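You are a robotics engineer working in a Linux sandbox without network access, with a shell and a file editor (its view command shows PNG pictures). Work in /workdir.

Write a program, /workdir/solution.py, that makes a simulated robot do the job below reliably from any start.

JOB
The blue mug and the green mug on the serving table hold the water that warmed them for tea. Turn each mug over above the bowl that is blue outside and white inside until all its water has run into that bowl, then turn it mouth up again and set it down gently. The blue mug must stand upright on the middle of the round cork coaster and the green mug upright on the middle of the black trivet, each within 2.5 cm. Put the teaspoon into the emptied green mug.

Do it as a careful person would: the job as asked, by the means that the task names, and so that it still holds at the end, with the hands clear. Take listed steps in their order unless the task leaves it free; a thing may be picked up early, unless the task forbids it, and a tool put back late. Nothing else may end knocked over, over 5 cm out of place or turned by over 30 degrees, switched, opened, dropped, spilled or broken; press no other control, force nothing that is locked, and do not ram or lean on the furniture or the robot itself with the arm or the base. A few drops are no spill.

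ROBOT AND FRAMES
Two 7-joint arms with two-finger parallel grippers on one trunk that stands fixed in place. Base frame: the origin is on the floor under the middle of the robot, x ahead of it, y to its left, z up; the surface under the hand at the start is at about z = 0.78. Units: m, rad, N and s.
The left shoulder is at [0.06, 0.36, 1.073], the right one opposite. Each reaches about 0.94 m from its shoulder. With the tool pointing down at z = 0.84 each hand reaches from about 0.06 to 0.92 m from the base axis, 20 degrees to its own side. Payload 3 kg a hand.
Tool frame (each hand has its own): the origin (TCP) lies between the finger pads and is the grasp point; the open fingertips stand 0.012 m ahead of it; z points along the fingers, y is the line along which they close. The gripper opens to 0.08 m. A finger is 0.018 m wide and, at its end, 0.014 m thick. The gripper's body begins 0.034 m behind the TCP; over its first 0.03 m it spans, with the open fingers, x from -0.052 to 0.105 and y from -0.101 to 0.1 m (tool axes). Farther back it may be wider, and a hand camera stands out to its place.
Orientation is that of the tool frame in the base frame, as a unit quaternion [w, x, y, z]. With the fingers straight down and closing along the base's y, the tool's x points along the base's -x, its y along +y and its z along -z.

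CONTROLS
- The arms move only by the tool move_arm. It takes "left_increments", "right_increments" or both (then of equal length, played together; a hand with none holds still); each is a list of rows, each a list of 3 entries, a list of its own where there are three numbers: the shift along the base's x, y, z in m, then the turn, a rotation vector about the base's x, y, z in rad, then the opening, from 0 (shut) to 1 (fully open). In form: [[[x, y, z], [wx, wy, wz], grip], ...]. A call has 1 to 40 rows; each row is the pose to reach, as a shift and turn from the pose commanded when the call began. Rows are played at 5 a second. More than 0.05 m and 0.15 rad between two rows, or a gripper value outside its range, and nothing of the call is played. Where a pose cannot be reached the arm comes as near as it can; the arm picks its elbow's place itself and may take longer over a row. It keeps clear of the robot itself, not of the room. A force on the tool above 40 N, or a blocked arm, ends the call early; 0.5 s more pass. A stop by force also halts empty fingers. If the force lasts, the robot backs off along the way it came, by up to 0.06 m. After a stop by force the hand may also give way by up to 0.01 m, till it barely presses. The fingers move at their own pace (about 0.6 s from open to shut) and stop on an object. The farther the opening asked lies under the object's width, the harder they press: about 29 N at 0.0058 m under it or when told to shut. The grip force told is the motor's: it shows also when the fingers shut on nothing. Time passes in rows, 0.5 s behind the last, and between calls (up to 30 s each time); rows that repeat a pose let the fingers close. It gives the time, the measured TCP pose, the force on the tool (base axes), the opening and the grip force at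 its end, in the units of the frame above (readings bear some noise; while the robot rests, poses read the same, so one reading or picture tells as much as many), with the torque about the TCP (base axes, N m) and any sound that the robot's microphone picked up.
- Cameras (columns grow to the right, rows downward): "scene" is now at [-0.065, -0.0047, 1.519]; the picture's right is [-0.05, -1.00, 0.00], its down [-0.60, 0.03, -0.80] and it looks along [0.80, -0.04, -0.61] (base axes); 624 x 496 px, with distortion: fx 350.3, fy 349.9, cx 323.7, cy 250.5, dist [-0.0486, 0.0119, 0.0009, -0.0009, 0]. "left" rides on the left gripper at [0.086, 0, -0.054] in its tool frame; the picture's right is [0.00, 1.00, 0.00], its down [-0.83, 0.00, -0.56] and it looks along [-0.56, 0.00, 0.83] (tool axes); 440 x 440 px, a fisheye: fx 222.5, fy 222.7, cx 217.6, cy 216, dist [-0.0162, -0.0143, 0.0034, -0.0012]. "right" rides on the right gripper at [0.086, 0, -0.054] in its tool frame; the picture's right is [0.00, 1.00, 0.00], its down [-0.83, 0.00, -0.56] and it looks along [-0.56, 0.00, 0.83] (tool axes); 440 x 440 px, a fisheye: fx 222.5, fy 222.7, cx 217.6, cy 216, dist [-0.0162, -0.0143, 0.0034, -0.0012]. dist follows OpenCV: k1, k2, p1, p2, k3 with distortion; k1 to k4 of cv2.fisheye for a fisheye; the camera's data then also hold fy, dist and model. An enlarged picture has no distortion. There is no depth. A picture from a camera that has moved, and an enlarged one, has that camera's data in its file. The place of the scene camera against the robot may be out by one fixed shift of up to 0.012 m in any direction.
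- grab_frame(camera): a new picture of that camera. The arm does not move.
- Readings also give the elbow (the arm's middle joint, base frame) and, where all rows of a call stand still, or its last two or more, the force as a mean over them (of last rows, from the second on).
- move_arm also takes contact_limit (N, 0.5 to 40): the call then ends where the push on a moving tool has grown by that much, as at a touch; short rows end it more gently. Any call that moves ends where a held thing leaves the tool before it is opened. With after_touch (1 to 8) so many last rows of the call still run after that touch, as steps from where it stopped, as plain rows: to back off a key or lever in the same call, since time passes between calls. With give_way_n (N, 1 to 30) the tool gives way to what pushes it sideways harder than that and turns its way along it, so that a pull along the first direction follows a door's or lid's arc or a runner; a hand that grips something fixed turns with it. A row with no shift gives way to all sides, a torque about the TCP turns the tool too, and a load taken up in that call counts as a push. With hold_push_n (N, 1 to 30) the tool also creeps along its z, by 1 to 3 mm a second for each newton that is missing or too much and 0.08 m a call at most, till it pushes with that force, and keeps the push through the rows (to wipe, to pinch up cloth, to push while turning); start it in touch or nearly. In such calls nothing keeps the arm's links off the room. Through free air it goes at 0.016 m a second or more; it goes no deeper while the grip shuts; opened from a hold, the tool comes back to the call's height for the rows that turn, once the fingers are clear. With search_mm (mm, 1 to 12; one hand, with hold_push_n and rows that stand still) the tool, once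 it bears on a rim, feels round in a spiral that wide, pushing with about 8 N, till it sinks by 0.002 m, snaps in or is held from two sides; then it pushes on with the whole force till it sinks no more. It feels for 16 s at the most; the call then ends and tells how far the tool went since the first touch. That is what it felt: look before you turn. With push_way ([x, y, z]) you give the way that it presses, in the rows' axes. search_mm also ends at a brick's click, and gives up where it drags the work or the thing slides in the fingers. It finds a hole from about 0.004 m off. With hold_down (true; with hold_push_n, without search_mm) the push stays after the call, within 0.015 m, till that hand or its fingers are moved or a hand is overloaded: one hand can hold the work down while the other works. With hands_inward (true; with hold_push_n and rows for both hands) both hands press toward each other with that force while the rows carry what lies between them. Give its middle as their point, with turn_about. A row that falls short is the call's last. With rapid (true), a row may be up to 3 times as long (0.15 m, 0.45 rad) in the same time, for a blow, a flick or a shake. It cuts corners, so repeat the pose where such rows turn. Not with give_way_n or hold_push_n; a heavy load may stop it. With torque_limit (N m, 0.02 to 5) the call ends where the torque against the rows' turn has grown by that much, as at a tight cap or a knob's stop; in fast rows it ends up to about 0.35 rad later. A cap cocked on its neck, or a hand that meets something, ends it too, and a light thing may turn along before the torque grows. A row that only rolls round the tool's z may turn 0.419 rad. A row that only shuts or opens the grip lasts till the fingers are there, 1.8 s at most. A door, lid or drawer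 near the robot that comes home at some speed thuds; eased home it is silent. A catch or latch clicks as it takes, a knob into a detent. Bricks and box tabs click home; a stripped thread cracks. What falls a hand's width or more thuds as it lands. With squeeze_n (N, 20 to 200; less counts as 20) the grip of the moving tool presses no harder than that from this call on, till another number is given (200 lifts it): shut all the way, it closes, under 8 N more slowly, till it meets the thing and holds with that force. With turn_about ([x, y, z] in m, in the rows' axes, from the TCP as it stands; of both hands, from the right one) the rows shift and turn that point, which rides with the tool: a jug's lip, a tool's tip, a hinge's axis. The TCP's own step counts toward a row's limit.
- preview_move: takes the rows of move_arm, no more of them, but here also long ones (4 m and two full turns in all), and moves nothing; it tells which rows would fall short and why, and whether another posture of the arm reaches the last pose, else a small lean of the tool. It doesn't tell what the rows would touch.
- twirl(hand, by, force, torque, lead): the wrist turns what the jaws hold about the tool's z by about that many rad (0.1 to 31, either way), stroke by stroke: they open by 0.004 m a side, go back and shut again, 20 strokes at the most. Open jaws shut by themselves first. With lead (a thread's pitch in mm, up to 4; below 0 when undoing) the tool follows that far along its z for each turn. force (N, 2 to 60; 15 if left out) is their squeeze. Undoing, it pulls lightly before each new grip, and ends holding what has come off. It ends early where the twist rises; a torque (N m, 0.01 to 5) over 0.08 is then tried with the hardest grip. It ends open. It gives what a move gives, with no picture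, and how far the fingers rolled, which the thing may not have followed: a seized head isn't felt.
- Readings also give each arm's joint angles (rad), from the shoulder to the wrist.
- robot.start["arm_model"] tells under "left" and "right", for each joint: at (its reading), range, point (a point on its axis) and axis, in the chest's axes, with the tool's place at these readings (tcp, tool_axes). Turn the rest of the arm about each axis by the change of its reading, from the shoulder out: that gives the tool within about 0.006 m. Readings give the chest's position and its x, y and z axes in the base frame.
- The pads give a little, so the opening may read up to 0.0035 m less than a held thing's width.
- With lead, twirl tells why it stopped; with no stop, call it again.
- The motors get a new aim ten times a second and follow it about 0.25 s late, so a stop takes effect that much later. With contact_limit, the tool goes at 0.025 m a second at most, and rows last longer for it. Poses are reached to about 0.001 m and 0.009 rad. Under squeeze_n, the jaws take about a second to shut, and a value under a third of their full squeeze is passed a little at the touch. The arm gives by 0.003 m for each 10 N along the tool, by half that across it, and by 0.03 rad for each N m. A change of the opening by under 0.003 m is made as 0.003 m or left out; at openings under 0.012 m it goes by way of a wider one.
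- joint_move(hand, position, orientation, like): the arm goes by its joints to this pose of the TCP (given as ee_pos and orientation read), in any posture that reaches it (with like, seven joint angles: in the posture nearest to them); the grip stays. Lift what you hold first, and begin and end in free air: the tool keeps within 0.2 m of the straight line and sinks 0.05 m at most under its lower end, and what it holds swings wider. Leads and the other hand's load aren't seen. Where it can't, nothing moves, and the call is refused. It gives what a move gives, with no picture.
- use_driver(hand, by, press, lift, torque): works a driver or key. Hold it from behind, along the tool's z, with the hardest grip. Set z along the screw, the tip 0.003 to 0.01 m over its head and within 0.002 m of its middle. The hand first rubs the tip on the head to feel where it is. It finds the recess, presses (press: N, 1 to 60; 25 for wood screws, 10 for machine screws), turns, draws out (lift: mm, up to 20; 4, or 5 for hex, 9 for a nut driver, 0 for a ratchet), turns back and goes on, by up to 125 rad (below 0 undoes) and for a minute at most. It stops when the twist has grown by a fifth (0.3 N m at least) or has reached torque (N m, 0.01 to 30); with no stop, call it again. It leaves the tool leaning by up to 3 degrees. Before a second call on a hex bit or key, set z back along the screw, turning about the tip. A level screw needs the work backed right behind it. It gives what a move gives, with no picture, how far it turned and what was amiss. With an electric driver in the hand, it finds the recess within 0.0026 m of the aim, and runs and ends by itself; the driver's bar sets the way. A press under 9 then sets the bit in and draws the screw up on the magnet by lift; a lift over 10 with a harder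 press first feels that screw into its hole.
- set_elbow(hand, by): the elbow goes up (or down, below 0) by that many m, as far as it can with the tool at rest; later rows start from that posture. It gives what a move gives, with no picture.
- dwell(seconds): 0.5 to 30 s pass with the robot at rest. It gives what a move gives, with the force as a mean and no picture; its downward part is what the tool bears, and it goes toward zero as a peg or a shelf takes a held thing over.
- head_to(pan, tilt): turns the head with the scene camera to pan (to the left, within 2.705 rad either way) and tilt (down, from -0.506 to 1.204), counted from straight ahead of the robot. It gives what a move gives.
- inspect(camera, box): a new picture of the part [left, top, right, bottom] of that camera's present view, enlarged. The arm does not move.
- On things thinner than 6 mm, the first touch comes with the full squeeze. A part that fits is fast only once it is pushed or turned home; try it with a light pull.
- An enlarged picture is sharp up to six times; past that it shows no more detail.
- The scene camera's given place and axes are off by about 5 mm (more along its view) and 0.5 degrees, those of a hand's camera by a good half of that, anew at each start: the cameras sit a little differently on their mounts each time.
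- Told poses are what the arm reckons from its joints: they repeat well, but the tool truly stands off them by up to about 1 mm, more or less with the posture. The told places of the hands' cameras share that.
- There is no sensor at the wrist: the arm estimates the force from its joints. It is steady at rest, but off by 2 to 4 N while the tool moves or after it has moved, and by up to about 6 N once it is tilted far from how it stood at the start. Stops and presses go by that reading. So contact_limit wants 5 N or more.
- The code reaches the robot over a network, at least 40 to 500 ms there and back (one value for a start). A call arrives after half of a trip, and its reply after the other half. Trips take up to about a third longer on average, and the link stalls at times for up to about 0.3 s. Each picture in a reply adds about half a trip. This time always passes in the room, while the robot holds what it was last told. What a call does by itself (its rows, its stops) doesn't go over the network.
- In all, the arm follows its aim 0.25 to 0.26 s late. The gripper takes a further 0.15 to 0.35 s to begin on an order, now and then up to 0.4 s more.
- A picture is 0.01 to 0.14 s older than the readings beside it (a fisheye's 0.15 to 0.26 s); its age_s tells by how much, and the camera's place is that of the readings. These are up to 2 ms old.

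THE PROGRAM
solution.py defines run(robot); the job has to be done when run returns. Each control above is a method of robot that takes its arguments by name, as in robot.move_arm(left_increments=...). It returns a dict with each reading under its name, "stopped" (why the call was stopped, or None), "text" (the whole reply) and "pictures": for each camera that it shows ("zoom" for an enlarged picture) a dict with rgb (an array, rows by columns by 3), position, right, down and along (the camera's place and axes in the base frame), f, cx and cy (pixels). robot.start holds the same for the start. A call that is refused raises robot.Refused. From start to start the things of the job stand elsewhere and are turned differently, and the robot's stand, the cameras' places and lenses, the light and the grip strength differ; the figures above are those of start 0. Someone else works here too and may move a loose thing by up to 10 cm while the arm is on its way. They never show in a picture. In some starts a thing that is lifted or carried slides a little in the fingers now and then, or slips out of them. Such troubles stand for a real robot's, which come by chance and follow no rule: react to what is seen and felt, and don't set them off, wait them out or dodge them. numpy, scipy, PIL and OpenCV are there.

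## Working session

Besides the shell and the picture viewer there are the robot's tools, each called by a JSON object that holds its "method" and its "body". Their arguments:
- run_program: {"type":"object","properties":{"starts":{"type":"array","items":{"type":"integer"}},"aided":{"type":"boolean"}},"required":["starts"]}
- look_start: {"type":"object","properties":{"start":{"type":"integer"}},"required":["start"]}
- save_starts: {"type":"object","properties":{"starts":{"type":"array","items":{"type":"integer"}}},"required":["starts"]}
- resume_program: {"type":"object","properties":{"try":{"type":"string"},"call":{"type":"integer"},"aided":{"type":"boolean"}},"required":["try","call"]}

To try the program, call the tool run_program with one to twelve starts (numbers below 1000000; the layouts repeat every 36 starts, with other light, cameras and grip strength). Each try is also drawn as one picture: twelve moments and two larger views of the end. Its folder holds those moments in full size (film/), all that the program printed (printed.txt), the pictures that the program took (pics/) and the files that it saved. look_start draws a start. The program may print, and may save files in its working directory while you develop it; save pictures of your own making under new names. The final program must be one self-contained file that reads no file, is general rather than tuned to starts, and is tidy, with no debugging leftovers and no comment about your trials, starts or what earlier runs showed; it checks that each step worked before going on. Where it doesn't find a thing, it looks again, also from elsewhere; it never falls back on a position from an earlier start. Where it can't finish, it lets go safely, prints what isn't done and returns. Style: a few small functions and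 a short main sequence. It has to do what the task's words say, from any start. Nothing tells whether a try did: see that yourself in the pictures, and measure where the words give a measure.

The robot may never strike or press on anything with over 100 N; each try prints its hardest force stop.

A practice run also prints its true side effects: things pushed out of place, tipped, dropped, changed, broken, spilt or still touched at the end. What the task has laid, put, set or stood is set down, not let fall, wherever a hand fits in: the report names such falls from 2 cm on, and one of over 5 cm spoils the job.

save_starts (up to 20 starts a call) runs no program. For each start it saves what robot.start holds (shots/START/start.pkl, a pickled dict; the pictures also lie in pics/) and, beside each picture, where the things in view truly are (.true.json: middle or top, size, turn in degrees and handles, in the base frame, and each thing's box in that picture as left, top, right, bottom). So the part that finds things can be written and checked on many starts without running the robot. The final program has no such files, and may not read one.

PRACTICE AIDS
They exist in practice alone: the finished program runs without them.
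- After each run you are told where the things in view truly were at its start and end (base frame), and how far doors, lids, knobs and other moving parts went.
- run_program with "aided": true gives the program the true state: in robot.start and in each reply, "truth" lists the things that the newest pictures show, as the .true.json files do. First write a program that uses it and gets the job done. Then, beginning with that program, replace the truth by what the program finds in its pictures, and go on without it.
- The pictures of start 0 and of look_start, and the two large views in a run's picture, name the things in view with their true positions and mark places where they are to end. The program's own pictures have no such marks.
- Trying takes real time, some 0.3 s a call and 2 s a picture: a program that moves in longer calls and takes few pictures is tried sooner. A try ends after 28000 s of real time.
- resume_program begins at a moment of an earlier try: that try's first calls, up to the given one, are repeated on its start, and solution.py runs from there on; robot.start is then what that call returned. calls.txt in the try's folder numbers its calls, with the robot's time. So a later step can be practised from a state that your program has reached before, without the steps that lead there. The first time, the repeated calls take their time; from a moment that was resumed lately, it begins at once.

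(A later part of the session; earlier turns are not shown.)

```bash
cd /workdir/dev; cat p1_geo.py; cat p2_vision.py
```

```text
"""Empty both mugs into the slop bowl, stand them on their mats, put the teaspoon into the green one.

The head camera finds the things and a hand's camera measures each again before it is touched.
Mugs are held by the handle. Every motion is first tried on a model of the arm, to keep the
joints off their limits and the hand off the crockery. Poses are 4 x 4 matrices in the base frame.
"""
from collections import Counter, namedtuple
from contextlib import suppress
from functools import partial

import cv2
import numpy as np
from numpy.linalg import inv, norm
from scipy.optimize import least_squares
from scipy.spatial.transform import Rotation

TABLE = 0.78
TABLE_MIDDLE, TABLE_REACH = (0.73, -0.04), (0.25, 0.68)  # the part of it that the hands can reach
CLEAR = TABLE + 0.105  # whatever is carried stays above this, and so above the crockery
HIGH = TABLE + 0.3  # the arms change their posture at this height
OPEN = 0.55
TRIES = 8
STRAIGHT_ELBOW = 0.5
POSTURES = ((-2, 1), (0.2, 1.3), (-1, 2), (1.5, 2.5), (-2.7, 2.7), (-0.4, 2), (-3.4, 1.9))
SWIVEL = (-1.5, 1.5)
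RANDOM = np.random.default_rng(0)
PARKED = (-1.76, 0.39, 1.14, 2.08, -2.06, -0.3, -1.75)

# A round thing: its top edge, the shade inside that edge, and the colour of its outer wall.
Round = namedtuple("Round", "radius height shade wall")
ROUND = {
    "coaster": Round(0.05, 0.006, "cork", None),
    "trivet": Round(0.09, 0.018, "iron", None),
    "bowl": Round(0.074, 0.068, "white", "blue"),
    "blue mug": Round(0.0395, 0.095, "white", "blue"),
    "green mug": Round(0.0395, 0.095, "white", "green"),
}
THINGS = (*ROUND, "teaspoon")
MATS = {"blue mug": "coaster", "green mug": "trivet"}
# A mug's frame stands on the middle of its foot, with x pointing away from the handle.
MUG_RADIUS, MUG_HEIGHT, MUG_FLOOR = 0.039, 0.095, 0.009
HANDLE = np.array([[-0.063, 0, 0.077], [-0.070, 0, 0.068], [-0.072, 0, 0.057], [-0.069, 0, 0.043]])
BAR, BAR_SLANT = np.array([-0.067, 0, 0.04]), 0.2  # the foot of the handle's outer bar, and how the bar leans out
# The spoon's frame lies on the table under its middle, with x pointing to its scoop.
SPOON_TIP = np.array([0.07, 0, 0.01])
# Balls (x, y, z, radius) in the tool frame that cover the gripper's body, its camera and the wrist.
CAMERA = np.array([0.086, 0, -0.054])
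HAND = np.array(
    [[0, y, z, 0.028] for y in (-0.08, -0.04, 0, 0.04, 0.08) for z in (-0.056, -0.09)]
    + [[-0.04, 0, -0.058, 0.022], [0.09, 0, -0.062, 0.022], [0.055, 0, -0.08, 0.012]]
    + [[0, y, -0.125, 0.03] for y in (-0.06, 0.06)]
    + [[0, 0, z, 0.05] for z in (-0.13, -0.19, -0.25)])


class Trouble(Exception):
    """A step did not work."""


class OutOfReach(Trouble):
    """None of the paths tried suits the arm."""


# ---------------------------------------------------------------- geometry

def vector(x, y, z):
    return np.stack(np.broadcast_arrays(x, y, z), -1).astype(float)


def frame(at=(0, 0, 0), turn=(0, 0, 0)):
    """Poses from places and rotation vectors, in any batch shape."""
    at, turn = np.broadcast_arrays(np.array(at, float), np.array(turn, float))
    poses = np.zeros(at.shape[:-1] + (4, 4))
    poses[..., :3, :3] = Rotation.from_rotvec(turn.reshape(-1, 3).copy()).as_matrix().reshape(at.shape + (3,))
    poses[..., :3, 3], poses[..., 3, 3] = at, 1
    return poses


def upright(at, heading=0):
    return frame(at, vector(0, 0, heading))


def aim(at, heading, dip, roll=0):
    """The tool pointing along a heading, dipped below level; its camera is on top unless rolled."""
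    return upright(at, heading) @ frame(turn=vector(0, np.pi / 2 + dip, 0)) @ upright((0, 0, 0), np.pi + roll)


def place(poses):
    return poses[..., :3, 3]


def heading(pose):
    return np.arctan2(pose[1, 0], pose[0, 0])


def tilt(poses):
    return np.arccos(np.clip(poses[..., 2, 2], -1, 1))


def carry(poses, points):
    """Points given in the poses' own frames, in the outer frame."""
    return np.asarray(points) @ np.swapaxes(poses[..., :3, :3], -1, -2) + poses[..., None, :3, 3]


def raised(poses, by):
    return frame(vector(0, 0, by)) @ poses


def difference(start, end):
    """The shift and the rotation vector that lead from one pose to another."""
    turn = end[..., :3, :3] @ np.swapaxes(start[..., :3, :3], -1, -2)
    return place(end) - place(start), Rotation.from_matrix(turn.reshape(-1, 3, 3)).as_rotvec().reshape(turn.shape[:-1])


def blend(start, end, part):
    shift, turn = difference(start, end)
    poses = frame(turn=turn * part) @ start
    poses[..., :3, 3] = place(start) + shift * part
    return poses


def strides(start, end, length, angle):
    """How many steps of at most that length and angle lead from one pose to another."""
    shift, turn = difference(start, end)
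    return np.maximum(norm(shift, axis=-1) / length, norm(turn, axis=-1) / angle)


def paced(path, speed):
    """Poses along a path, one for each row of a move, that start and end softly."""
    marks = np.cumsum(np.r_[0, strides(path[:-1], path[1:], 0.03 * speed, 0.12 * speed) + 1e-6])
    rows = np.arange(1, int(marks[-1]) + 4)
    done = np.cumsum(np.minimum(np.minimum(rows, rows[::-1]), 3))
    at = np.interp(done / done[-1] * marks[-1], marks, np.arange(len(path)))
    leg = np.minimum(at.astype(int), len(path) - 2)
    return blend(path[leg], path[leg + 1], (at - leg)[:, None])


def overhead(poses):
    """The poses taken up high, and back from the tall things at the table's far side."""
    return frame(vector(np.minimum(0.7 - place(poses)[..., 0], 0), 0, HIGH - place(poses)[..., 2])) @ poses


def join(*poses):
    """Paths from their poses in turn, in any batch shape."""
    return np.stack(np.broadcast_arrays(*poses), -3)


def chain(*paths):
    """Paths one after the other, in any batch shape."""
    return join(*(pose for path in paths for pose in np.moveaxis(path, -3, 0)))


def circle(radius, z=0, count=48):
    angle = np.linspace(0, 2 * np.pi, count, endpoint=False)
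    return vector(radius * np.cos(angle), radius * np.sin(angle), z)


def apart(one, other):
    """The level distance between two poses."""
    return norm((place(one) - place(other))[..., :2], axis=-1)


def spread(count, *ranges):
    """Rows of values scattered over the given ranges."""
    return RANDOM.uniform(*np.transpose(ranges), (count, len(ranges)))


MUG_OUTLINE = np.r_[circle(MUG_RADIUS + 0.002), circle(MUG_RADIUS + 0.002, MUG_HEIGHT)]
SPOON_OUTLINE = circle(1, 0.007, 16) * (0.055, 0.02, 1) + (0.02, 0, 0)
PAD_OUTLINE = vector(5, (40.3, 50.7, 51.1, 41, 34.7, 35.5), (12.4, 12.5, -1.9, -11.8, -11.6, 1)) / 1000


# ---------------------------------------------------------------- seeing

def ramp(values, low, high):
    return np.clip((values - low) / (high - low), 0, 1)


class View:
    """A picture, as maps of shades that are measured against the table's wood."""

    def __init__(self, picture, off=0):
        self.camera = picture
        self.eye = np.array(picture["position"]) + off
        logs = np.log(cv2.GaussianBlur(picture["rgb"].astype(np.float32), (0, 0), 0.6) + 6)
        colour = np.dstack([logs[..., 2] - logs[..., 0], logs[..., 1] - logs[..., 0], logs.mean(2)])
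        self.maps = {"colour": colour}
        table = self.sample("colour", spread(3000, (0.58, 0.95), (-0.55, 0.4), (TABLE, TABLE)))
        wood = table[(table[:, 0] < -0.4) & (table[:, 1] < -0.1)]
        if len(wood) < 20:
            raise Trouble("the table is not in view")
        colour -= np.median(wood, 0)
        cold, leafy, light = np.moveaxis(colour, 2, 0)
        blue, green = ramp(cold, 0.8, 1.1), ramp(leafy - 0.45 * cold, 0.1, 0.35)
        white = ramp(cold, 0.1, 0.35) * (1 - blue) * (1 - green) * np.interp(light, (-0.9, -0.3, 0.7), (0, 0.8, 2))
        coloured = blue + green > 0.3
        self.maps.update(blue=blue, green=green, white=white,
                         cork=np.where(coloured | (cold > 0.5), np.nan, (light - cold) / 0.25),
                         iron=np.where(coloured | (cold > 0.3) & (light > 0), np.nan, -light / 0.5))

    def pixels(self, points):
        cam = self.camera
        x, y, z = ((points - self.eye) @ np.array(cam[axis]) for axis in ("right", "down", "along"))
        k = cam.get("dist", np.zeros(5))
        if cam.get("model") == "fisheye":
            off = np.hypot(x, y) + 1e-9
            t = np.arctan2(off, z)
            gain = np.where(t < 1.1, t * (1 + k[0] * t**2 + k[1] * t**4 + k[2] * t**6 + k[3] * t**8), 9) / off
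            x, y = x * gain, y * gain
        else:
            x, y = x / np.maximum(z, 1e-3), y / np.maximum(z, 1e-3)
            r = x * x + y * y
            gain = 1 + k[0] * r + k[1] * r**2 + k[4] * r**3
            x, y = (x * gain + 2 * k[2] * x * y + k[3] * (r + 2 * x * x),
                    y * gain + 2 * k[3] * x * y + k[2] * (r + 2 * y * y))
        return np.stack([cam["cx"] + cam["f"] * x, cam["cy"] + cam.get("fy", cam["f"]) * y], -1)

    def sample(self, shade, points):
        """The shade where these points appear; NaN where they are out of sight."""
        image = self.maps[shade]
        at = self.pixels(points).astype(np.float32).reshape(-1, points.shape[-2], 2)
        values = cv2.remap(image, at, None, cv2.INTER_LINEAR, borderValue=(np.nan,) * 3)
        return values.reshape(points.shape[:-1] + image.shape[2:])

    def hide(self, points):
        """Blank the part of the picture that a body with these corners covers."""
        mask = np.zeros(self.maps["white"].shape, np.uint8)
        cv2.fillConvexPoly(mask, cv2.convexHull(self.pixels(points).astype(np.int32)), 1)
        for image in self.maps.values():
            image[mask > 0] = np.nan


def find_mount_error(view, tool):
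    """How far a hand's camera sits off its told place, in the tool frame, from where the open black pads show."""
    edge = np.concatenate(np.linspace(PAD_OUTLINE, np.roll(PAD_OUTLINE, 1, 0), 5))
    rings = [edge + part * (edge - edge.mean(0)) for part in (-0.07, 0.07)]
    pads, error = np.array([np.r_[ring, ring * (1, -1, 1)] for ring in rings]), np.zeros(3)
    for reach in (0.009, 0.003, 0.001):
        errors = error + spread(4000, *[(-reach, reach)] * 3)
        inside, outside = view.sample("colour", carry(tool, pads[:, None] - errors[:, None]))[..., 2]
        error = errors[np.clip(outside - inside, -0.4, 0.4).mean(1).argmax()]
    return error


def level_grid(middle, reach, step, z):
    """A grid of points on a level, reaching that far in x and y from the middle."""
    x, y = (np.arange(-r, r, step) + m for m, r in zip(middle, np.broadcast_to(reach, 2)))
    return vector(x[:, None], y, z)


def spot_round(view, thing, middle, reach, level, step=0.002):
    """The score and place of the best match for a round thing's top edge within reach."""
    pad = round((thing.radius + 0.012) / step)
    grid = level_grid(middle, np.add(reach, pad * step), step, level + thing.height)
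    rows, columns = np.subtract(grid.shape[:2], 2 * pad)

    spokes = circle(1, count=32)

    def around(image, radius):
        offsets = np.round(spokes[:, :2] * (thing.radius + radius) / step).astype(int) + pad
        return np.array([image[i:i + rows, j:j + columns] for i, j in offsets])

    shade = view.sample(thing.shade, grid)
    contrast = np.maximum(around(shade, -0.005), around(shade, -0.002)) - around(shade, 0.005)
    score = np.nan_to_num(np.clip(contrast, -1, 1) - 0.25).mean(0) / 0.75
    if thing.wall and (thing.radius < 0.05 or norm(view.eye[:2] - middle) > 0.35):
        near_side = np.einsum("ka,ija->kij", spokes, view.eye - grid[pad:-pad, pad:-pad]) > 0
        wall = np.nan_to_num(around(view.sample(thing.wall, grid), 0.005)) * near_side
        score *= ramp(wall.mean(0), 0.03, 0.15)
    i, j = np.unravel_index(score.argmax(), score.shape)
    return score[i, j], grid[i + pad, j + pad]


def fit_edge(view, thing, top, limits, tolerance):
    """Fit a thing's top edge to the picture; top gives its pose for offsets within these limits, in m.

    Gives the fitted pose and the share of the circle along which the edge shows within the tolerance.
    """
    spokes, offsets = circle(1, count=72), np.zeros(len(limits))

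    def misses(offsets, rays):
        pose = top(*offsets)
        hits = view.eye + rays * ((place(pose) - view.eye) @ pose[:3, 2] / (rays @ pose[:3, 2]))[:, None]
        return np.r_[0.05 * offsets, norm(hits - place(pose), axis=1) - thing.radius]

    for window in (0.012, 0.007, 0.005):
        points = carry(top(*offsets), spokes[:, None] * (thing.radius + np.linspace(-window, window, 41))[:, None])
        profile = view.sample(thing.shade, points) - (view.sample(thing.wall, points) if thing.wall else 0)
        drop = np.nan_to_num(profile[:, :-12] - profile[:, 12:])
        found = drop.max(1) > 0.3
        if found.sum() < 10:
            return top(*offsets), 0.0
        weight = np.maximum(drop - 0.7 * drop.max(1, keepdims=True), 0)[found, :, None]
        rays = (weight * points[found, 6:-6]).sum(1) / weight.sum(1) - view.eye
        fit = least_squares(misses, offsets, bounds=(-limits, limits), loss="cauchy", f_scale=tolerance / 2, args=(rays,))
        offsets = fit.x
    return top(*offsets), np.sum(np.exp(-(fit.fun[len(limits):] / tolerance) ** 2)) / len(spokes)


def find_round(view, thing, middle, reach, level):
    """The score and the pose of a round thing that stands on a level."""
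    score, at = spot_round(view, thing, middle, reach, level)
    sunk = 0 if thing.wall else thing.height / 4  # a mat's near side looks like its top, so its edge shows lower there
    across = np.cross(at - view.eye, (0, 0, 1))
    slant = across / norm(across) * sunk / thing.radius
    top, share = fit_edge(view, thing, lambda x, y: frame(at + (x, y, -sunk), slant), np.full(2, 0.02), 0.004)
    return min(score, share), upright((*place(top)[:2], level))


def find_handle(view, thing, mug):
    """The mug's pose with its heading, from where the handle stands out of its outline."""
    headings = np.radians(np.arange(-180, 180, 1.5))
    poses = upright(place(mug), headings)
    left, middle, right = (view.sample(thing.wall, carry(poses, HANDLE + (0, y, 0))) for y in (-0.011, 0, 0.011))
    score = np.nan_to_num(middle - np.maximum(left, right)).clip(0).mean(1)
    if score.max() < 0.15:
        raise Trouble("the mug's handle does not show")
    ways = np.exp(1j * headings)
    weight = np.maximum(score - score.max() / 2, 0) * (np.abs(ways - ways[score.argmax()]) < 0.4)
    return upright(place(mug), np.angle(weight @ ways))


def find_held_mug(view, thing, tool, taken):
    """The mug's pose in the tool frame, from its rim: since it was taken it may have slid, and swung about the fingers."""

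    def rim(slide, swing, x=0, y=0, z=0, sag=0):
        top = frame((x - BAR_SLANT * (slide + z), y, MUG_HEIGHT - slide - z))
        return tool @ frame(turn=(0, -swing - sag / 0.05, 0)) @ taken @ top

    fits = [fit_edge(view, thing, partial(rim, slide, swing), np.array((0.004, 0.003, 0.02, 0.01)), 0.002)
            for slide in (0, 0.016, 0.032) for swing in (-0.2, 0, 0.2, 0.45, 0.7, 0.95)]
    top, share = max(fits, key=lambda fit: fit[1] - strides(fit[0], rim(0, 0), 0.3, 3))
    if share < 0.4:
        raise Trouble("the mug does not show in the hand")
    return inv(tool) @ top @ frame((0, 0, -MUG_HEIGHT))


def find_spoon(view, middle, reach, step=0.002):
    """The score and pose of the best match for a spoon's outline with bare wood around it."""
    pad = round(0.085 / step)
    grid = level_grid(middle, np.add(reach, pad * step), step, TABLE + 0.006)
    colour = view.sample("colour", grid)
    seen = np.isfinite(colour[..., 0])
    levels = np.clip(np.nan_to_num(colour) * 80 + 128, 0, 255).astype(np.uint8)
    change = (levels.astype(np.float32) - cv2.medianBlur(levels, 2 * round(0.03 / step) + 1)) / 80
    odd = ramp(np.hypot(change[..., 0] / 0.3, change[..., 2] / 0.8), 0.25, 0.8) * seen
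    foreign = np.where(seen, np.maximum(odd, ramp(colour[..., 0], 0.25, 0.5)), 0.5)
    window = level_grid((step / 2,) * 2, pad * step + step / 2 - 1e-6, step, 0)

    def mean_over(image, part):
        return cv2.filter2D(image.astype(np.float32), -1, (part / part.sum()).astype(np.float32))[pad:-pad, pad:-pad]

    best = (-1, None)
    for way in np.radians(np.arange(0, 360, 4)):
        x, y, _ = np.moveaxis(carry(upright((0, 0, 0), -way), window), -1, 0)
        scoop = np.hypot((x - 0.047) / 0.023, y / 0.0145)
        stem = np.maximum(np.abs(x + 0.023) - 0.044, np.abs(y))
        body = np.minimum(mean_over(odd, 1.0 * (scoop < 1)), mean_over(odd, ramp(stem, 0.004, 0.002)))
        score = body - mean_over(foreign, 1.0 * ((scoop > 1.25) & (stem > 0.007) & ((scoop < 1.7) | (stem < 0.014))))
        i, j = np.unravel_index(score.argmax(), score.shape)
        if score[i, j] > best[0]:
            best = (score[i, j], upright((*grid[i + pad, j + pad, :2], TABLE), way))
    return best


def share_changed(before, after, points):
    """The share of these points that look different in two views."""
    return np.mean(norm(after.sample("colour", points) - before.sample("colour", points), axis=-1) > 0.2)
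```

```bash
cd /workdir/dev; cat p3_arm.py
```

```text
# ---------------------------------------------------------------- the arms

def from_axes(at, axes):
    pose = frame(at)
    pose[:3, :3] = np.transpose(axes)
    return pose


def clearance(centres, radii, crockery):
    """The least gap between balls and upright cylinders (x, y, radius, top)."""
    x, y, z = np.moveaxis(centres[..., None], -2, 0)
    out, up = np.hypot(x - crockery[:, 0], y - crockery[:, 1]) - crockery[:, 2], z - crockery[:, 3]
    gaps = np.where((out > 0) & (up > 0), np.hypot(out, up), np.maximum(out, up))
    return (gaps.min(-1) - radii).min(-1)


class Model:
    """An arm's joints, for trying out whole batches of paths before one of them is driven."""

    def __init__(self, start, side):
        told = start["arm_model"][side]
        chest = from_axes(start["chest position"], start["chest axes"])
        self.zero, self.tool = np.array(told["at"]), chest @ from_axes(told["tcp"], told["tool_axes"])
        self.points, self.axes = carry(chest, told["point"]), np.array(told["axis"]) @ chest[:3, :3].T
        self.shoulder = self.points[0]
        self.low, self.high = np.transpose(told["range"])
        self.low[3] = STRAIGHT_ELBOW
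        self.twists = np.zeros((7, 4, 4))
        self.twists[:, :3, :3] = np.cross(np.eye(3), self.axes[:, None])
        self.twists[:, :3, 3] = np.cross(self.points, self.axes)

    def forward(self, joints):
        """The tool's pose, a point and the axis of each joint, and how each joint moves the tool."""
        links = [np.broadcast_to(np.eye(4), (len(joints), 4, 4))]
        for twist, angle in zip(self.twists, (joints - self.zero).T[..., None, None]):
            links.append(links[-1] @ (np.eye(4) + np.sin(angle) * twist + (1 - np.cos(angle)) * (twist @ twist)))
        turns = np.stack(links[1:], 1)
        points = np.einsum("njab,jb->nja", turns[..., :3, :3], self.points) + place(turns)
        axes = np.einsum("njab,jb->nja", turns[..., :3, :3], self.axes)
        tool = links[-1] @ self.tool
        return tool, points, axes, np.concatenate([np.cross(axes, place(tool)[:, None] - points), 0.3 * axes], 2)

    def toward(self, joints, goals):
        """One least-motion step of the joints toward the goals."""
        tool, _, _, rates = self.forward(joints)
        shift, turn = difference(tool, goals)
        errors = np.concatenate([shift, 0.3 * turn], 1)[..., None]
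        step = (rates @ np.linalg.solve(np.swapaxes(rates, 1, 2) @ rates + 1e-4 * np.eye(6), errors))[..., 0]
        return joints + step / np.maximum(1, np.abs(step).max(1, keepdims=True) / 0.5)

    def reach(self, joints, goals):
        """Postures near these that reach the goals, as far as there are any."""
        for _ in range(20):
            joints = np.clip(self.toward(joints, goals), self.low + 0.2, self.high - 0.2)
        return self.toward(joints, goals)

    def swivel(self, joints, goals, by):
        """The postures with the elbow swung on by a little, the tool staying at the goals."""
        rates = self.forward(joints)[3]
        slack = np.stack([(-1) ** i * np.linalg.det(np.delete(rates, i, 1)) for i in range(7)], 1)
        return self.toward(joints + slack * (by / (norm(slack, axis=1) + 1e-12))[:, None], goals)

    def room(self, joints, goals, crockery):
        """How far postures are from trouble: in rad from a joint's limit, in dm from a thing."""
        tool, points, axes, rates = self.forward(joints)
        shift, turn = difference(tool, goals)
        agility = np.abs(np.linalg.eigvalsh(np.swapaxes(rates, 1, 2) @ rates)[:, 0]) ** 0.5
        elbow, wrist = points[:, 3], points[:, 5]
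        arm = np.stack([wrist + 0.06 * axes[:, 5], wrist - 0.06 * axes[:, 5], 0.6 * wrist + 0.4 * elbow], 1)
        return np.min([np.minimum(joints - self.low, self.high - joints).min(1),
                       5 * agility - 0.08,
                       1 - 200 * norm(shift, axis=1) - 50 * norm(turn, axis=1),
                       10 * clearance(carry(goals, HAND[:, :3]), HAND[:, 3], crockery) + 0.1,
                       10 * clearance(arm, 0.065, crockery),
                       5 * (elbow[:, 1] * np.sign(self.shoulder[1]) - 0.18)], 0)

    def follow(self, joints, paths, swivels, crockery):
        """The least room along each path; the elbow swivels where a path repeats a pose.

        Where there is no room, the value lies the farther below zero the sooner the path fails.
        """
        joints = np.array(np.broadcast_to(joints, (len(paths), 7)))
        room = self.room(joints, paths[:, 0], crockery)
        for leg in range(1, paths.shape[1]):
            alive = room > 0
            room[~alive] -= 0.1
            if not alive.any():
                continue
            start, end = paths[alive, leg - 1], paths[alive, leg]
            pause = np.array_equal(start, end)
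            count = 6 if pause else int(strides(start, end, 0.04, 0.15).max()) + 1
            for part in np.linspace(0, 1, count + 1)[1:]:
                goals, before = blend(start, end, part), joints[alive]
                after = self.swivel(before, goals, swivels[alive] / count) if pause else self.toward(before, goals)
                joints[alive] = after = self.toward(after, goals)
                whirl = np.abs(after - before).max(1)
                room[alive] = np.min([room[alive], self.room(after, goals, crockery), 0.65 - whirl], 0)
        return room


def search(rate, ranges):
    """Ever finer random search for values with ample room and little cost; it starts over while room is scant.

    rate takes a row of trial values for each range, and gives their rooms and costs.
    """
    (low, high), count = np.transpose(ranges), 40 * len(ranges)
    best, most = None, 0.08
    for _ in range(3):
        values = spread(6 * count, *ranges)
        for scatter in (0.15, 0.1, 0.07, 0.05, 0.03, 0.02, 0):
            room, cost = rate(values.T)
            order = np.argsort(np.where(room > 0, cost - 0.3 * np.log(np.clip(room, 1e-6, 0.35)), 9 - room))
            leaders = values[order[:count // 10]]
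            offspring = RANDOM.normal(RANDOM.choice(leaders, count), scatter * (high - low))
            values = np.r_[leaders, np.clip(offspring, low, high)]
        if room[order[0]] > most:
            best, most = leaders[0], room[order[0]]
        if most > 0.15:
            break
    if best is None:
        raise OutOfReach("the arm has no room for that")
    return best


class Arm:
    """An arm of the robot with its latest readings."""

    def __init__(self, robot, side):
        self.robot, self.side, self.model = robot, side, Model(robot.start, side)
        self.outward = np.sign(self.model.shoulder[1])
        self.reading, self.grip = robot.start, OPEN
        self.load = None
        self.mount_error = find_mount_error(View(robot.start["pictures"][side]), self.pose)

    def read(self, name):
        return np.array(self.reading[f"{self.side}_{name}"])

    @property
    def pose(self):
        return frame(self.read("ee_pos"), Rotation.from_quat(np.roll(self.read("orientation"), -1)).as_rotvec())

    def bearing(self, pose):
        """The heading from the shoulder to a pose."""
        way = place(pose) - self.model.shoulder
        return np.arctan2(way[..., 1], way[..., 0])

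    def view(self):
        return View(self.robot.grab_frame(camera=self.side)["pictures"][self.side], self.pose[:3, :3] @ self.mount_error)

    def choose(self, options, ranges, crockery):
        """The values for which options gives the best path from here; the elbow is set for it."""
        joints = self.read("joint angles")[None]
        here = self.model.forward(joints)[0]

        def rate(values):
            paths, cost = options(*values[1:])
            room = self.model.follow(joints, chain(here, here, paths), values[0], crockery)
            return room, cost + 0.05 * np.abs(values[0])

        swivel, *values = search(rate, (SWIVEL, *ranges))
        hops = round(abs(swivel) / 0.3)
        for _ in range(hops):
            joints = self.model.swivel(joints, here, swivel / hops)
            self.swing(here[0], joints[0])
        return values

    def enter(self, options, ranges, crockery):
        """Like choose, but in any posture: the arm takes it high up and goes to the start of the path."""

        def rate(values):
            paths, cost = options(*values[8:])
            above = overhead(paths[:, :1])
            room = self.model.follow(self.model.reach(values[:7].T, above[:, 0]), chain(above, paths), values[7], crockery)
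            return room, cost + 0.05 * np.abs(values[7])

        values = search(rate, (*POSTURES, SWIVEL, *ranges))
        start = options(*values[8:])[0][:1]
        self.rise()
        self.swing(overhead(start)[0], self.model.reach(values[None, :7], overhead(start))[0])
        self.move(start)
        return values[8:]

    def proceed(self, options, ranges, crockery):
        """Go to the start of the best path: in the present posture if that has room, else in another."""
        try:
            values = self.choose(options, ranges, crockery)
        except OutOfReach:
            return self.enter(options, ranges, crockery)
        self.move(options(*values)[0][:1])
        return values

    def rise(self):
        if place(self.pose)[2] < HIGH - 0.02:
            self.move([overhead(self.pose)], strict=False)

    def swing(self, pose, posture):
        """Go to a pose by the joints."""
        orientation = np.roll(Rotation.from_matrix(pose[:3, :3]).as_quat(), 1)
        self.reading = self.robot.joint_move(hand=self.side, position=place(pose).tolist(),
                                             orientation=orientation.tolist(), like=list(map(float, posture)))

    def park(self):
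        pose = aim((0.6, 0.6 * self.outward, HIGH), 0, 0.6)
        if apart(self.pose, pose) > 0.02:
            self.rise()
            self.swing(pose, PARKED)

    def play(self, shifts, turns, **options):
        rows = [[shift.tolist(), turn.tolist(), self.grip] for shift, turn in zip(shifts, turns)]
        self.reading = self.robot.move_arm(**{f"{self.side}_increments": rows}, **options)

    def fingers(self, grip):
        self.grip = grip
        self.play(np.zeros((4, 3)), np.zeros((4, 3)))

    def move(self, path, speed=1.0, touch=None, strict=True):
        """Drive through the poses of a path. With touch (N), tell whether a touch ended it."""
        poses = paced(np.concatenate([[self.pose], path]), speed)
        for batch in np.array_split(poses, (len(poses) + 39) // 40):
            self.play(*difference(self.pose, batch), **({"contact_limit": touch} if touch else {}))
            if self.load and self.read("opening") < 0.002:
                name, self.load = self.load.name, None
                raise Trouble(f"the {name} has slipped out of the fingers")
            if self.reading["stopped"]:
                if touch or not strict:
                    return True
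                raise Trouble(f"the {self.side} arm was stopped: {self.reading['stopped']}")
            if strict and strides(self.pose, batch[-1], 0.012, 0.08) > 1:
                raise Trouble(f"the {self.side} arm falls short")
        return False
```

```bash
cd /workdir/dev; cat p4_job.py; cat dbg.py; cat build.sh; cat sh.py
```

```text
# ---------------------------------------------------------------- the table

Load = namedtuple("Load", "name pose taken")  # a held thing, with its pose in the tool frame now and at first


class Table:
    """Where the things stand as last seen, and what has been done with them."""

    def __init__(self, robot):
        self.robot, self.arms = robot, (Arm(robot, "left"), Arm(robot, "right"))
        self.poses, self.unseen = {}, [*THINGS]
        self.emptied, self.spoon_in_mug = set(), False

    def crockery(self, without=None):
        """What the hands must miss, as upright cylinders (x, y, radius, top); the table comes first."""
        rows = [(0, 0, 9, TABLE)]
        for name, pose in self.poses.items():
            if name in ROUND and name != without:
                rows.append((*pose[:2, 3], ROUND[name].radius + 0.002, pose[2, 3] + ROUND[name].height))
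                if name in MATS:
                    rows.append((*carry(pose, HANDLE)[0, :2], 0.015, pose[2, 3] + 0.085))
        return np.array(rows)

    def level(self, pose):
        """The height of what a mug there stands on."""
        mats = [mat for mat in MATS.values() if mat in self.poses and apart(pose, self.poses[mat]) < ROUND[mat].radius]
        return TABLE + max((ROUND[mat].height for mat in mats), default=0)

    def match(self, view, name, middle, reach):
        """The score and the pose of the best match for a thing."""
        if name == "teaspoon":
            return find_spoon(view, middle, reach)
        level = self.poses[name][2, 3] if name in self.poses else TABLE
        score, pose = find_round(view, ROUND[name], middle, reach, level)
        if name in MATS and abs(self.level(pose) - level) > 0.001:
            return find_round(view, ROUND[name], place(pose)[:2], 0.04, self.level(pose))
        return score, pose

    def find(self, views, name, middle, reach, least=0.45):
        """Note a thing's pose if these views show it within reach, with at least that score."""
        score, pose = max((self.match(view, name, middle, reach) for view in views), key=lambda match: match[0])
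        if score > least:
            keeps_heading = name in MATS and name in self.poses
            self.poses[name] = upright(place(pose), heading(self.poses[name])) if keeps_heading else pose
        return score > least

    def zoom(self, points, reach):
        """The head camera's enlarged views around these points, reaching that many pixels sideways."""
        self.robot.head_to(pan=0, tilt=0.72)
        whole = View(self.robot.grab_frame(camera="scene")["pictures"]["scene"])
        boxes = whole.pixels(points)[:, None] + np.outer((-1, 1), (reach, 0.8 * reach))
        return [View(self.robot.inspect(camera="scene", box=[int(edge) for edge in box.flat])["pictures"]["zoom"])
                for box in boxes]

    def overviews(self):
        """Views of the whole table: the head's, and after that each hand's from above."""
        yield self.zoom(vector(0.76, (0.33, -0.03, -0.4), TABLE + 0.03), 100)
        for arm in self.arms:
            arm.swing(aim((0.6, 0.22 * arm.outward, HIGH), 0, 0.7), PARKED)
            view = arm.view()
            arm.park()
            yield [view]

    def survey(self):
        """Find all the things anew, with the arms out of the way."""
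        self.unseen = [*THINGS]
        for arm in self.arms:
            arm.park()
        for views in self.overviews():
            for name in [*self.unseen]:
                if self.find(views, name, TABLE_MIDDLE, np.add(TABLE_REACH, (0.1 * (name in MATS), 0))):
                    self.unseen.remove(name)
            self.spoon_in_mug &= "teaspoon" in self.unseen
            covered = [mat for name, mat in MATS.items() if self.is_served(name)] + ["teaspoon"] * self.spoon_in_mug
            if set(self.unseen) <= set(covered):
                break

    def is_served(self, name):
        """Whether a mug is empty and on its mat. A mat may be hidden under it; then only a hand has measured that."""
        if name not in self.emptied or name in self.unseen:
            return False
        return apart(self.poses[name], self.poses[MATS[name]]) < (0.04 if MATS[name] in self.unseen else 0.02)

    def need(self, *names):
        for name in set(names).intersection(self.unseen):
            raise Trouble(f"the {name} is nowhere to be seen")

    def look(self, view, name, handle=False):
        """Measure a thing in a hand camera's view; give how far off it was believed to be.

        Right at its last place a lower score will do, for it may be partly covered.
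        """
        before = self.poses[name]
        if not any(self.find([view], name, place(before)[:2], *area) for area in ((0.14,), (0.03, 0.28))):
            raise Trouble(f"the {name} is not where it was")
        if handle and name in MATS:
            self.poses[name] = find_handle(view, ROUND[name], self.poses[name])
        return strides(before, self.poses[name], 1, 12)

    def send_arm(self, name, goal, options, ranges):
        """Start an arm on the best of these paths to a thing; the arm nearer the goal has the first try."""
        for arm in sorted(self.arms, key=lambda arm: norm(arm.model.shoulder - place(self.poses[goal]))):
            with suppress(OutOfReach):
                return arm, arm.enter(partial(options, arm), ranges, self.crockery(without=name))
        raise OutOfReach(f"neither arm can take the {name} where it has to go")


# ---------------------------------------------------------------- taking and laying down

def backed(tools, by):
    return tools @ frame((0, 0, -by))


def sighting(arm, tools, target, inward):
    """The tool's poses, shifted level so that its camera sees the target beside what it holds."""
    eye, ray = carry(tools, [CAMERA])[..., 0, :], tools[..., :3, :3] @ (-inward, -0.5 * arm.outward, 0.7)
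    shift = target - eye - ray * (target[2] - eye[..., 2:]) / np.minimum(ray[..., 2:], -0.5)
    return frame(shift * (1, 1, 0)) @ tools


def load_outline(arm):
    return carry(arm.pose @ arm.load.pose, MUG_OUTLINE if arm.load.name in MATS else SPOON_OUTLINE)


def look_past_load(arm):
    """The view of what lies around the held thing; it also shows how a mug sits in the fingers."""
    view, (name, _, taken) = arm.view(), arm.load
    if name in MATS:
        arm.load = Load(name, find_held_mug(view, ROUND[name], arm.pose, taken), taken)
    view.hide(load_outline(arm))
    return view


def pick_up(table, arm, name, grasp, widths, lift):
    """Close in on a thing, measuring it anew at each halt, take it and lift it."""
    for back, leeway in ((0.04, 0.05), (0, 0.015)):
        if table.look(arm.view(), name, handle=True) > leeway:
            raise Trouble(f"the {name} is not where the hand was going")
        tool = backed(table.poses[name] @ grasp, back)
        arm.move([tool], 0.6 if back else 0.15, touch=None if back else 7)
    if norm(place(arm.pose) - place(tool)) > 0.003:
        raise Trouble(f"the fingers met something on their way to the {name}")
    arm.fingers(0)
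    if not widths[0] < arm.read("opening") < widths[1]:
        raise Trouble(f"the fingers missed the {name}")
    arm.load = Load(name, inv(grasp), inv(grasp))
    arm.move([raised(tool, lift)], 0.4)


def let_go(arm):
    """Open the fingers a little, draw back, and only then open them wide."""
    arm.load = None
    arm.fingers(min(float(arm.read("opening") + 0.014) / 0.08, OPEN))
    arm.move([backed(arm.pose, 0.06)], 0.5, strict=False)
    arm.grip = OPEN


def level_dip(held):
    """The tool's dip at which a held thing is level."""
    return np.arctan2(-held[..., 2, 2], held[..., 0, 2])


def landing(goal, held):
    """The tool's pose that lays a held thing at its goal.

    A mug that has swung down in the fingers lands on the far edge of its foot, so that the hand clears the table.
    """
    lean = 0.65 * np.maximum(0.38 - level_dip(held), 0)
    return goal @ frame((MUG_RADIUS, 0, 0), vector(0, lean, 0)) @ frame((-MUG_RADIUS, 0, 0)) @ inv(held)


def lay_down(table, arm, goal, strict=True):
    """Bring the held thing over its goal, lower it gently till it rests there, and let go."""
    table.poses[arm.load.name] = goal
    tool = landing(goal, arm.load.pose)
    start = raised(arm.pose, max(CLEAR - load_outline(arm)[:, 2].min(), 0) * (apart(arm.pose, tool) > 0.04))
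    above = raised(tool, max(place(start)[2] - place(tool)[2], 0.03))
    arm.move([start, above, raised(tool, 0.03)], 0.7, strict=strict)
    with suppress(Trouble):
        look_past_load(arm)
    tool = landing(goal, arm.load.pose)
    arm.move([raised(tool, 0.012)], 0.3, strict=strict)
    gap = place(arm.pose)[2] - place(tool)[2]
    for _ in range(5):
        arm.move([raised(arm.pose, -gap - 0.015)], 0.07, touch=5, strict=False)
        gap, before = place(arm.pose)[2] - place(tool)[2], gap
        if gap < 0.004 or before - gap < 0.002:
            break
    let_go(arm)


def free_hands(table):
    """After a mishap: put back whatever is still held, and draw the hands away."""
    for arm in table.arms:
        with suppress(Trouble, table.robot.Refused):
            if arm.load:
                lay_down(table, arm, table.poses[arm.load.name], strict=False)
                continue
        if arm.grip < OPEN or place(arm.pose)[2] < CLEAR + 0.05:
            let_go(arm)


# ---------------------------------------------------------------- the mugs

# The ways of pouring: heading, its change, how late the tool levels out, its roll and which way,
# the mug's tilt in the end, and how far the lip stays short of the bowl's middle.
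POURS = ((-1, 1), (-0.6, 0.6), (1, 3), (2.75, np.pi), (-0.3, 1), (2.3, 2.7), (0, 0.03))
TURNS = ((-1.2, 1.2),)


def handle_grasp(dip):
    """The tool's pose on the outer bar of the handle, in the mug's frame.

    It holds as low as the palm allows, so that the handle has the longest way to slide before it leaves the pads.
    """
    up = 0.025 * np.maximum(dip - 0.75, 0)
    return aim(BAR + vector(-BAR_SLANT * up, 0, up), 0, dip)


def check_hold(arm):
    """The view past a full mug, whose handle must still lie well between the fingers."""
    view = look_past_load(arm)
    if norm(place(inv(arm.load.pose)) - place(inv(arm.load.taken))) > 0.014:
        raise Trouble(f"the {arm.load.name} has slid in the fingers")
    return view


def pour_paths(table, arm, held, *manner):
    """Paths that roll a held mug over with its lowest lip above the bowl, and their costs."""
    start, swing, delay, roll, sense, turned, short = np.asarray(manner)[..., None]
    bowl = table.poses["bowl"]
    done, way = np.linspace(0, 1, 15), arm.bearing(bowl)
    level = level_dip(held)[..., None]
    dip = level + (np.pi - turned - 2 * level) * done ** delay
    tools = aim((0, 0, 0), way + start + swing * done, dip, np.copysign(roll, sense * arm.outward) * done)
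    mugs = tools @ held[..., None, :, :]
    axis = mugs[..., :3, 2]
    down = axis * axis[..., 2:] - (0, 0, 1)
    down[..., 0, :] = down[..., 1, :] * (1, 1, 0)
    down /= norm(down, axis=-1, keepdims=True)
    heel = place(mugs) + MUG_RADIUS * down
    lip = heel + MUG_HEIGHT * axis
    hand = (carry(tools, HAND[:, :3])[..., 2] - HAND[:, 3]).min(-1) + 0.01
    rise = CLEAR - np.min([lip[..., 2], heel[..., 2], hand], 0)
    shift = place(bowl) - short[..., None] * vector(np.cos(way), np.sin(way), 0) - 0.01 * down[..., 5:6, :] - lip
    shift[..., 2] = rise
    fall = (lip[..., 2] + rise - CLEAR)[..., 6:10].max(-1)
    beyond = np.maximum((place(mugs) + shift)[..., 0].max(-1) + MUG_RADIUS - place(bowl)[0] - 0.08, 0)
    return frame(shift) @ tools, 3 * (fall + beyond + short[..., 0]) - 0.15 * turned[..., 0]


def mat_spot(table, arm, name, turn):
    """The mug's pose on the middle of its mat, with the handle that far from pointing at the arm."""
    top = raised(table.poses[MATS[name]], ROUND[MATS[name]].height)
    return upright(place(top), arm.bearing(top) + turn)


def stand_paths(table, arm, name, held, turn):
    """Paths that sight a mug's mat and stand the mug on it, and their costs."""
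    middle = place(mat_spot(table, arm, name, 0))
    tool = landing(mat_spot(table, arm, name, turn), held)
    above = raised(tool, CLEAR + 0.01 - middle[2])
    return join(sighting(arm, above, middle, 0.7), above, tool, backed(tool, 0.06)), 0.1 * np.abs(turn)


def take_mug(table, name):
    """Take a mug by its handle, with an arm and in a posture that also suit what comes next."""
    full, mug = name not in table.emptied, table.poses[name]

    def options(arm, dip, *manner):
        tool, held = mug @ handle_grasp(dip), inv(handle_grasp(dip))
        onward, cost = pour_paths(table, arm, held, *manner) if full else stand_paths(table, arm, name, held, *manner)
        survey = mug @ aim((-0.11, 0, 0.29), 0, 0.6) @ frame(-CAMERA)
        path = join(survey, backed(tool, 0.05), tool, raised(tool, 0.11), onward[..., 0, :, :])
        return chain(path, onward), cost + 0.3 * np.abs(dip - 0.6)

    arm, (dip, *manner) = table.send_arm(name, MATS[name], options, ((0.45, 1.2), *(POURS if full else TURNS)))
    pick_up(table, arm, name, handle_grasp(dip), (0.008, 0.02), 0.11)
    return arm, manner


def pour(table, arm, manner):
    """Turn the held mug over above the bowl, and back. It is sighted past the half-tilted mug."""
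    name = arm.load.name

    def options(*manner):
        return pour_paths(table, arm, arm.load.pose, *manner)

    check_hold(arm)
    arm.move(options(*manner)[0][:1], 0.7)
    manner = arm.choose(options, POURS, table.crockery(without=name))
    for _ in range(5):
        path = options(*manner)[0]
        arm.move(path[:3], 0.6)
        planned = arm.pose @ arm.load.pose
        off = table.look(check_hold(arm), "bowl") + strides(planned, arm.pose @ arm.load.pose, 1, 12)
        if off < 0.02:
            break
        arm.move(path[1::-1], 0.6)
        manner = arm.choose(options, POURS, table.crockery(without=name))
    else:
        raise Trouble("the bowl does not stay in place")
    path = options(*manner)[0]
    try:
        arm.move(path[2:], 0.5)
        arm.reading = arm.robot.dwell(seconds=2)
        turned = arm.pose
    finally:
        arm.move(path[strides(arm.pose, path, 1, 1).argmin()::-1], strict=False)
    look_past_load(arm)
    if tilt(turned @ arm.load.pose) < 2:
        raise Trouble(f"the {name} was not turned over far enough")
    table.emptied.add(name)


def set_down(table, arm):
    """Stand the held mug on the middle of its mat."""
    name = arm.load.name

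    def options(turn):
        return stand_paths(table, arm, name, arm.load.pose, turn)

    for _ in range(3):
        turn, = arm.proceed(options, TURNS, table.crockery(without=name))
        if table.look(look_past_load(arm), MATS[name]) < 0.04:
            return lay_down(table, arm, mat_spot(table, arm, name, turn))
    raise Trouble(f"the {MATS[name]} does not stay in place")


def serve(table, name):
    table.need(name, MATS[name], "bowl")
    arm, manner = take_mug(table, name)
    if name in table.emptied:
        look_past_load(arm)
    else:
        pour(table, arm, manner)
    set_down(table, arm)


# ---------------------------------------------------------------- the teaspoon

# The ways of taking it: where along it, the tool's dip toward the scoop, its side, and its skew.
END_GRASPS = ((-0.035, -0.031), (0.8, 1.7), (-1, 1), (-0.35, 0.35))
ANY_GRASPS = ((-0.035, 0.012), (0.8, 2.3), (-1, 1), (-0.6, 0.6))
INSERTIONS = ((-4, 4), (-0.1, 0.35))  # the way the spoon's hollow faces, and its lean


def spoon_grasp(along, dip, side, skew=0):
    """The tool's pose on the spoon's handle, its fingertips just off the table, in the spoon's frame.

    A skew keeps the hand off a neighbour; the closing fingers turn the spoon into line.
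    """
    height = 0.001 + 0.012 * np.sin(dip) + 0.009 * np.abs(np.cos(dip))
    return aim(vector(along, 0, height), skew, dip, np.pi * (side > 0))


def insert_paths(table, arm, held, way, lean):
    """Paths that sight the green mug and lower a held spoon to its floor, scoop first, and their costs.

    The tip is aimed past the middle, so that it still goes in if the spoon has sagged in the fingers.
    """
    mug = place(table.poses["green mug"])
    tip = upright(mug, way) @ frame((0.016, 0, MUG_FLOOR + 0.005), vector(0, np.pi / 2 - lean, 0))
    tool = tip @ frame(-SPOON_TIP) @ inv(held)
    flat = upright(mug + (0, 0, 0.2), way) @ inv(held)
    path = join(sighting(arm, flat, mug + (0, 0, MUG_HEIGHT), 0.35), raised(tool, 0.12), tool, backed(tool, 0.06))
    return path, 0.2 * np.abs(lean - 0.25)


def take_spoon(table, goal, grasps, onward, ranges):
    """Take the spoon by its handle, with an arm and in a posture that also suit the onward paths."""

    def options(arm, along, dip, side, skew, *manner):
        tool = table.poses["teaspoon"] @ spoon_grasp(along, dip, side, skew)
        paths, cost = onward(arm, inv(spoon_grasp(along, dip, side)), *manner)
        beyond = np.maximum(carry(tool, HAND[:10, :3])[..., 0].max(-1) - 0.82, 0)
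        path = join(backed(tool, 0.13), tool, raised(tool, 0.15))
        return chain(path, paths), cost + 0.15 * np.abs(dip - 1.3) + 0.8 * np.abs(skew) + 4 * beyond

    arm, values = table.send_arm("teaspoon", goal, options, grasps + ranges)
    pick_up(table, arm, "teaspoon", spoon_grasp(*values[:4]), (0.002, 0.016), 0.15)
    arm.load = arm.load._replace(pose=inv(spoon_grasp(*values[:3])))
    return arm, values[4:]


def lay_spoon_ready(table):
    """Lay the spoon on a free spot from which the arm on the green mug's side can take it there."""
    mug = table.poses["green mug"]
    side = np.sign(place(mug)[1])

    def spot(x, y, way):
        return upright(vector(place(table.poses["trivet"])[0] + x, side * y, TABLE), -side * way)

    def options(arm, held, x, y, way):
        tool = spot(x, y, way) @ inv(held)
        gap = clearance(carry(spot(x, y, way), SPOON_OUTLINE), 0, table.crockery()[1:])
        return join(raised(tool, 0.15), tool, backed(tool, 0.06)), 30 * np.maximum(0.04 - gap, 0) - y + 0.1 * np.abs(way - 0.9)

    arm, manner = take_spoon(table, "teaspoon", ANY_GRASPS, options, ((-0.02, 0.05), (-0.1, 0.1), (0.3, 1.7)))
    lay_down(table, arm, spot(*manner))


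def insert_spoon(table, arm):
    """Lower the held spoon into the green mug, and let go once it stands there."""

    def options(*manner):
        return insert_paths(table, arm, arm.load.pose, *manner)

    for _ in range(3):
        manner = arm.proceed(options, INSERTIONS, table.crockery())
        if table.look(look_past_load(arm), "green mug") < 0.04:
            break
    else:
        raise Trouble("the green mug does not stay in place")
    _, above, tool, _ = options(*manner)[0]
    arm.move([above])
    arm.move([tool], 0.2, touch=5)
    if place(arm.pose)[2] > place(tool)[2] + 0.025:
        arm.move([above], 0.5)
        raise Trouble("the teaspoon met something on its way into the mug")
    let_go(arm)


def put_spoon(table):
    """Put the spoon into the green mug, and see that its handle has appeared above the rim."""
    table.need("teaspoon", "green mug")
    if "green mug" not in table.emptied:
        raise Trouble("the green mug is not empty yet")
    mouth = carry(table.poses["green mug"], [(0, 0, MUG_HEIGHT + 0.01)])
    before, = table.zoom(mouth, 60)
    try:
        arm, _ = take_spoon(table, "green mug", END_GRASPS, partial(insert_paths, table), INSERTIONS)
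    except OutOfReach:
        return lay_spoon_ready(table)
    insert_spoon(table, arm)
    arm.park()
    after, = table.zoom(mouth, 60)
    if share_changed(before, after, mouth + spread(3000, (-0.055, 0.055), (-0.055, 0.055), (0, 0))) < 0.003:
        raise Trouble("the teaspoon does not show in the mug")
    table.spoon_in_mug = True


# ---------------------------------------------------------------- the job

def open_steps(table):
    """What is still to be done, in order."""
    steps = {f"empty the {name} and stand it on the {mat}": partial(serve, name=name)
             for name, mat in MATS.items() if not table.is_served(name)}
    if not table.spoon_in_mug:
        steps["put the teaspoon into the green mug"] = put_spoon
    return steps


def attempt(table, task, step):
    try:
        step(table)
    except (Trouble, table.robot.Refused) as trouble:
        print(f"Trying to {task}: {trouble}.")
        free_hands(table)


def run(robot):
    table, tries = Table(robot), Counter()
    while True:
        attempt(table, "find the things", Table.survey)
        steps = open_steps(table)
        task = next((task for task in steps if tries[task] < TRIES), None)
        if task is None:
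            break
        tries[task] += 1
        attempt(table, task, steps[task])
    print("Not done: " + "; ".join(steps) + "." if steps else "Done.")


# ---- dev only
import pickle as _pk, traceback as _tb, time as _time
np.set_printoptions(precision=3, suppress=True, linewidth=220)
_D = {"truth": [], "n": 0, "log": [], "f": open("dbg.txt", "w")}


def _p(*a):
    print(*a, file=_D["f"], flush=True)


class _Spy:
    def __init__(s, robot):
        s._r, s.start, s.Refused = robot, robot.start, robot.Refused

    def __getattr__(s, name):
        def call(**kw):
            _D["n"] += 1
            try:
                r = getattr(s._r, name)(**kw)
            except s.Refused as e:
                _p("   REFUSED", name, e)
                raise
            if r.get("truth"):
                _D["truth"] = r["truth"]
            side = kw.get("hand") or ("left" if "left_increments" in kw else "right" if "right_increments" in kw else None)
            if side:
                _p(f"   #{_D['n']} {r['clock']:.0f}s {name[:5]} {side[0]} {len(kw.get(side + '_increments', []))}", np.array(r[side + "_ee_pos"]),
                   np.round(r[side + "_joint angles"], 2), "F", np.array(r[side + "_wrist_force"]), "op", r[side + "_opening"], r[side + "_gripper_force"],
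                   "STOP " + str(r["stopped"]) if r["stopped"] else "", [l for l in r["text"].split("\n") if "sound" in l.lower() or "heard" in l.lower()] or "")
            for cam, pic in r.get("pictures", {}).items():
                _D["pic"] = (cam, {k: v for k, v in pic.items()})
            return r
        return call


def _tpose(t):
    y = np.radians(t.get("yaw", 0))
    c = np.array(t["centre"])
    if t["name"] == "mug":
        c = c - 0.018 * np.array([np.cos(y), np.sin(y), 0])
    return c


def _true(name, at):
    ts = [t for t in _D["truth"] if t["name"].split()[-1] == name.split()[-1] and "centre" in t]
    if not ts:
        return ""
    t = min(ts, key=lambda t: norm(_tpose(t)[:2] - at[:2]))
    return f"err {((at - _tpose(t)) * 1e3).round(1)} yaw {t.get('yaw')} tilt {t.get('tilt')} z {t.get('foot_top_z')}"


_find, _search, _run, _look, _past, _survey, _print = Table.match, search, run, Table.look, look_past_load, Table.survey, print


def _find2(self, view, name, middle, reach):
    score, pose = _find(self, view, name, middle, reach)
    if np.ndim(reach) == 0 or score > 0.3:
        _p(f" #{_D['n']} find {name} {score:.2f}", place(pose), f"h {np.degrees(heading(pose)):.0f}", _true(name, place(pose)))
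    return score, pose


def look_past_load(arm):
    before = arm.load
    try:
        return _past(arm)
    finally:
        name, new, _ = arm.load
        thing = arm.pose @ new
        mid = carry(thing, [(0, 0, 0.0475 if name in MATS else 0.007)])[0]
        _p(f" #{_D['n']} held {name}", "tcp", place(inv(new)) * 1e3, f"dip {np.degrees(np.arctan2(-new[2, 2], new[0, 2])):.1f} tilt {np.degrees(tilt(thing)):.0f} h {np.degrees(heading(thing)):.0f}", _true(name, mid))
        _D["log"].append((_D["n"], "held", name, arm.pose, before.pose, new, _D["truth"], _D["pic"]))


def search(rate, ranges):
    v = _search(rate, ranges)
    r, c = rate(v[:, None])
    _p(f" plan room {r[0]:.2f} cost {np.ravel(c)[0]:.2f}", v[7:] if len(v) > 8 else v)
    return v


def _look2(self, view, name, *a, **k):
    off = _look(self, view, name, *a, **k)
    _p(f"  look {name} off {off * 1e3:.1f} heading {np.degrees(heading(self.poses[name])):.1f}")
    return off


def _survey2(self):
    _survey(self)
    _p("SURVEY unseen", self.unseen, [f"{n} {apart(self.poses[n], self.poses[m]) * 1e3:.0f}" for n, m in MATS.items() if n in self.poses and m in self.poses])


_share = share_changed


def share_changed(*a):
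    _p(" changed", _share(*a))
    return _share(*a)


def print(*a, **k):
    if not k:
        _print("PRINT", *a, file=_D["f"])
    _print(*a, **k)


Table.match, Table.look, Table.survey = _find2, _look2, _survey2


def run(robot):
    try:
        _run(_Spy(robot))
    except Exception:
        _tb.print_exc()
    _pk.dump(_D["log"], open("log.pkl", "wb"))
#!/bin/sh
cd /workdir/dev
cat p1_geo.py p2_vision.py p3_arm.py p4_job.py > ../solution.py
if [ "$1" = dbg ]; then cat dbg.py >> ../solution.py; fi
python3 -m py_compile ../solution.py; rm -rf ../__pycache__
import sys,re
# usage: sh.py run from to  (compact log)
L=open(f'/workdir/runs/{sys.argv[1]}/dbg.txt').read().split('\n'); a,b=int(sys.argv[2]),int(sys.argv[3]); n=0
for l in L:
    m=re.search(r'#(\d+)',l)
    if m: n=int(m.group(1))
    if a<=n<=b:
        if len(sys.argv)<5: l=re.sub(r'\] \[[^\]]*\] F',r'] F',l)
        print(re.sub(r' +',' ',l)[:210])
```

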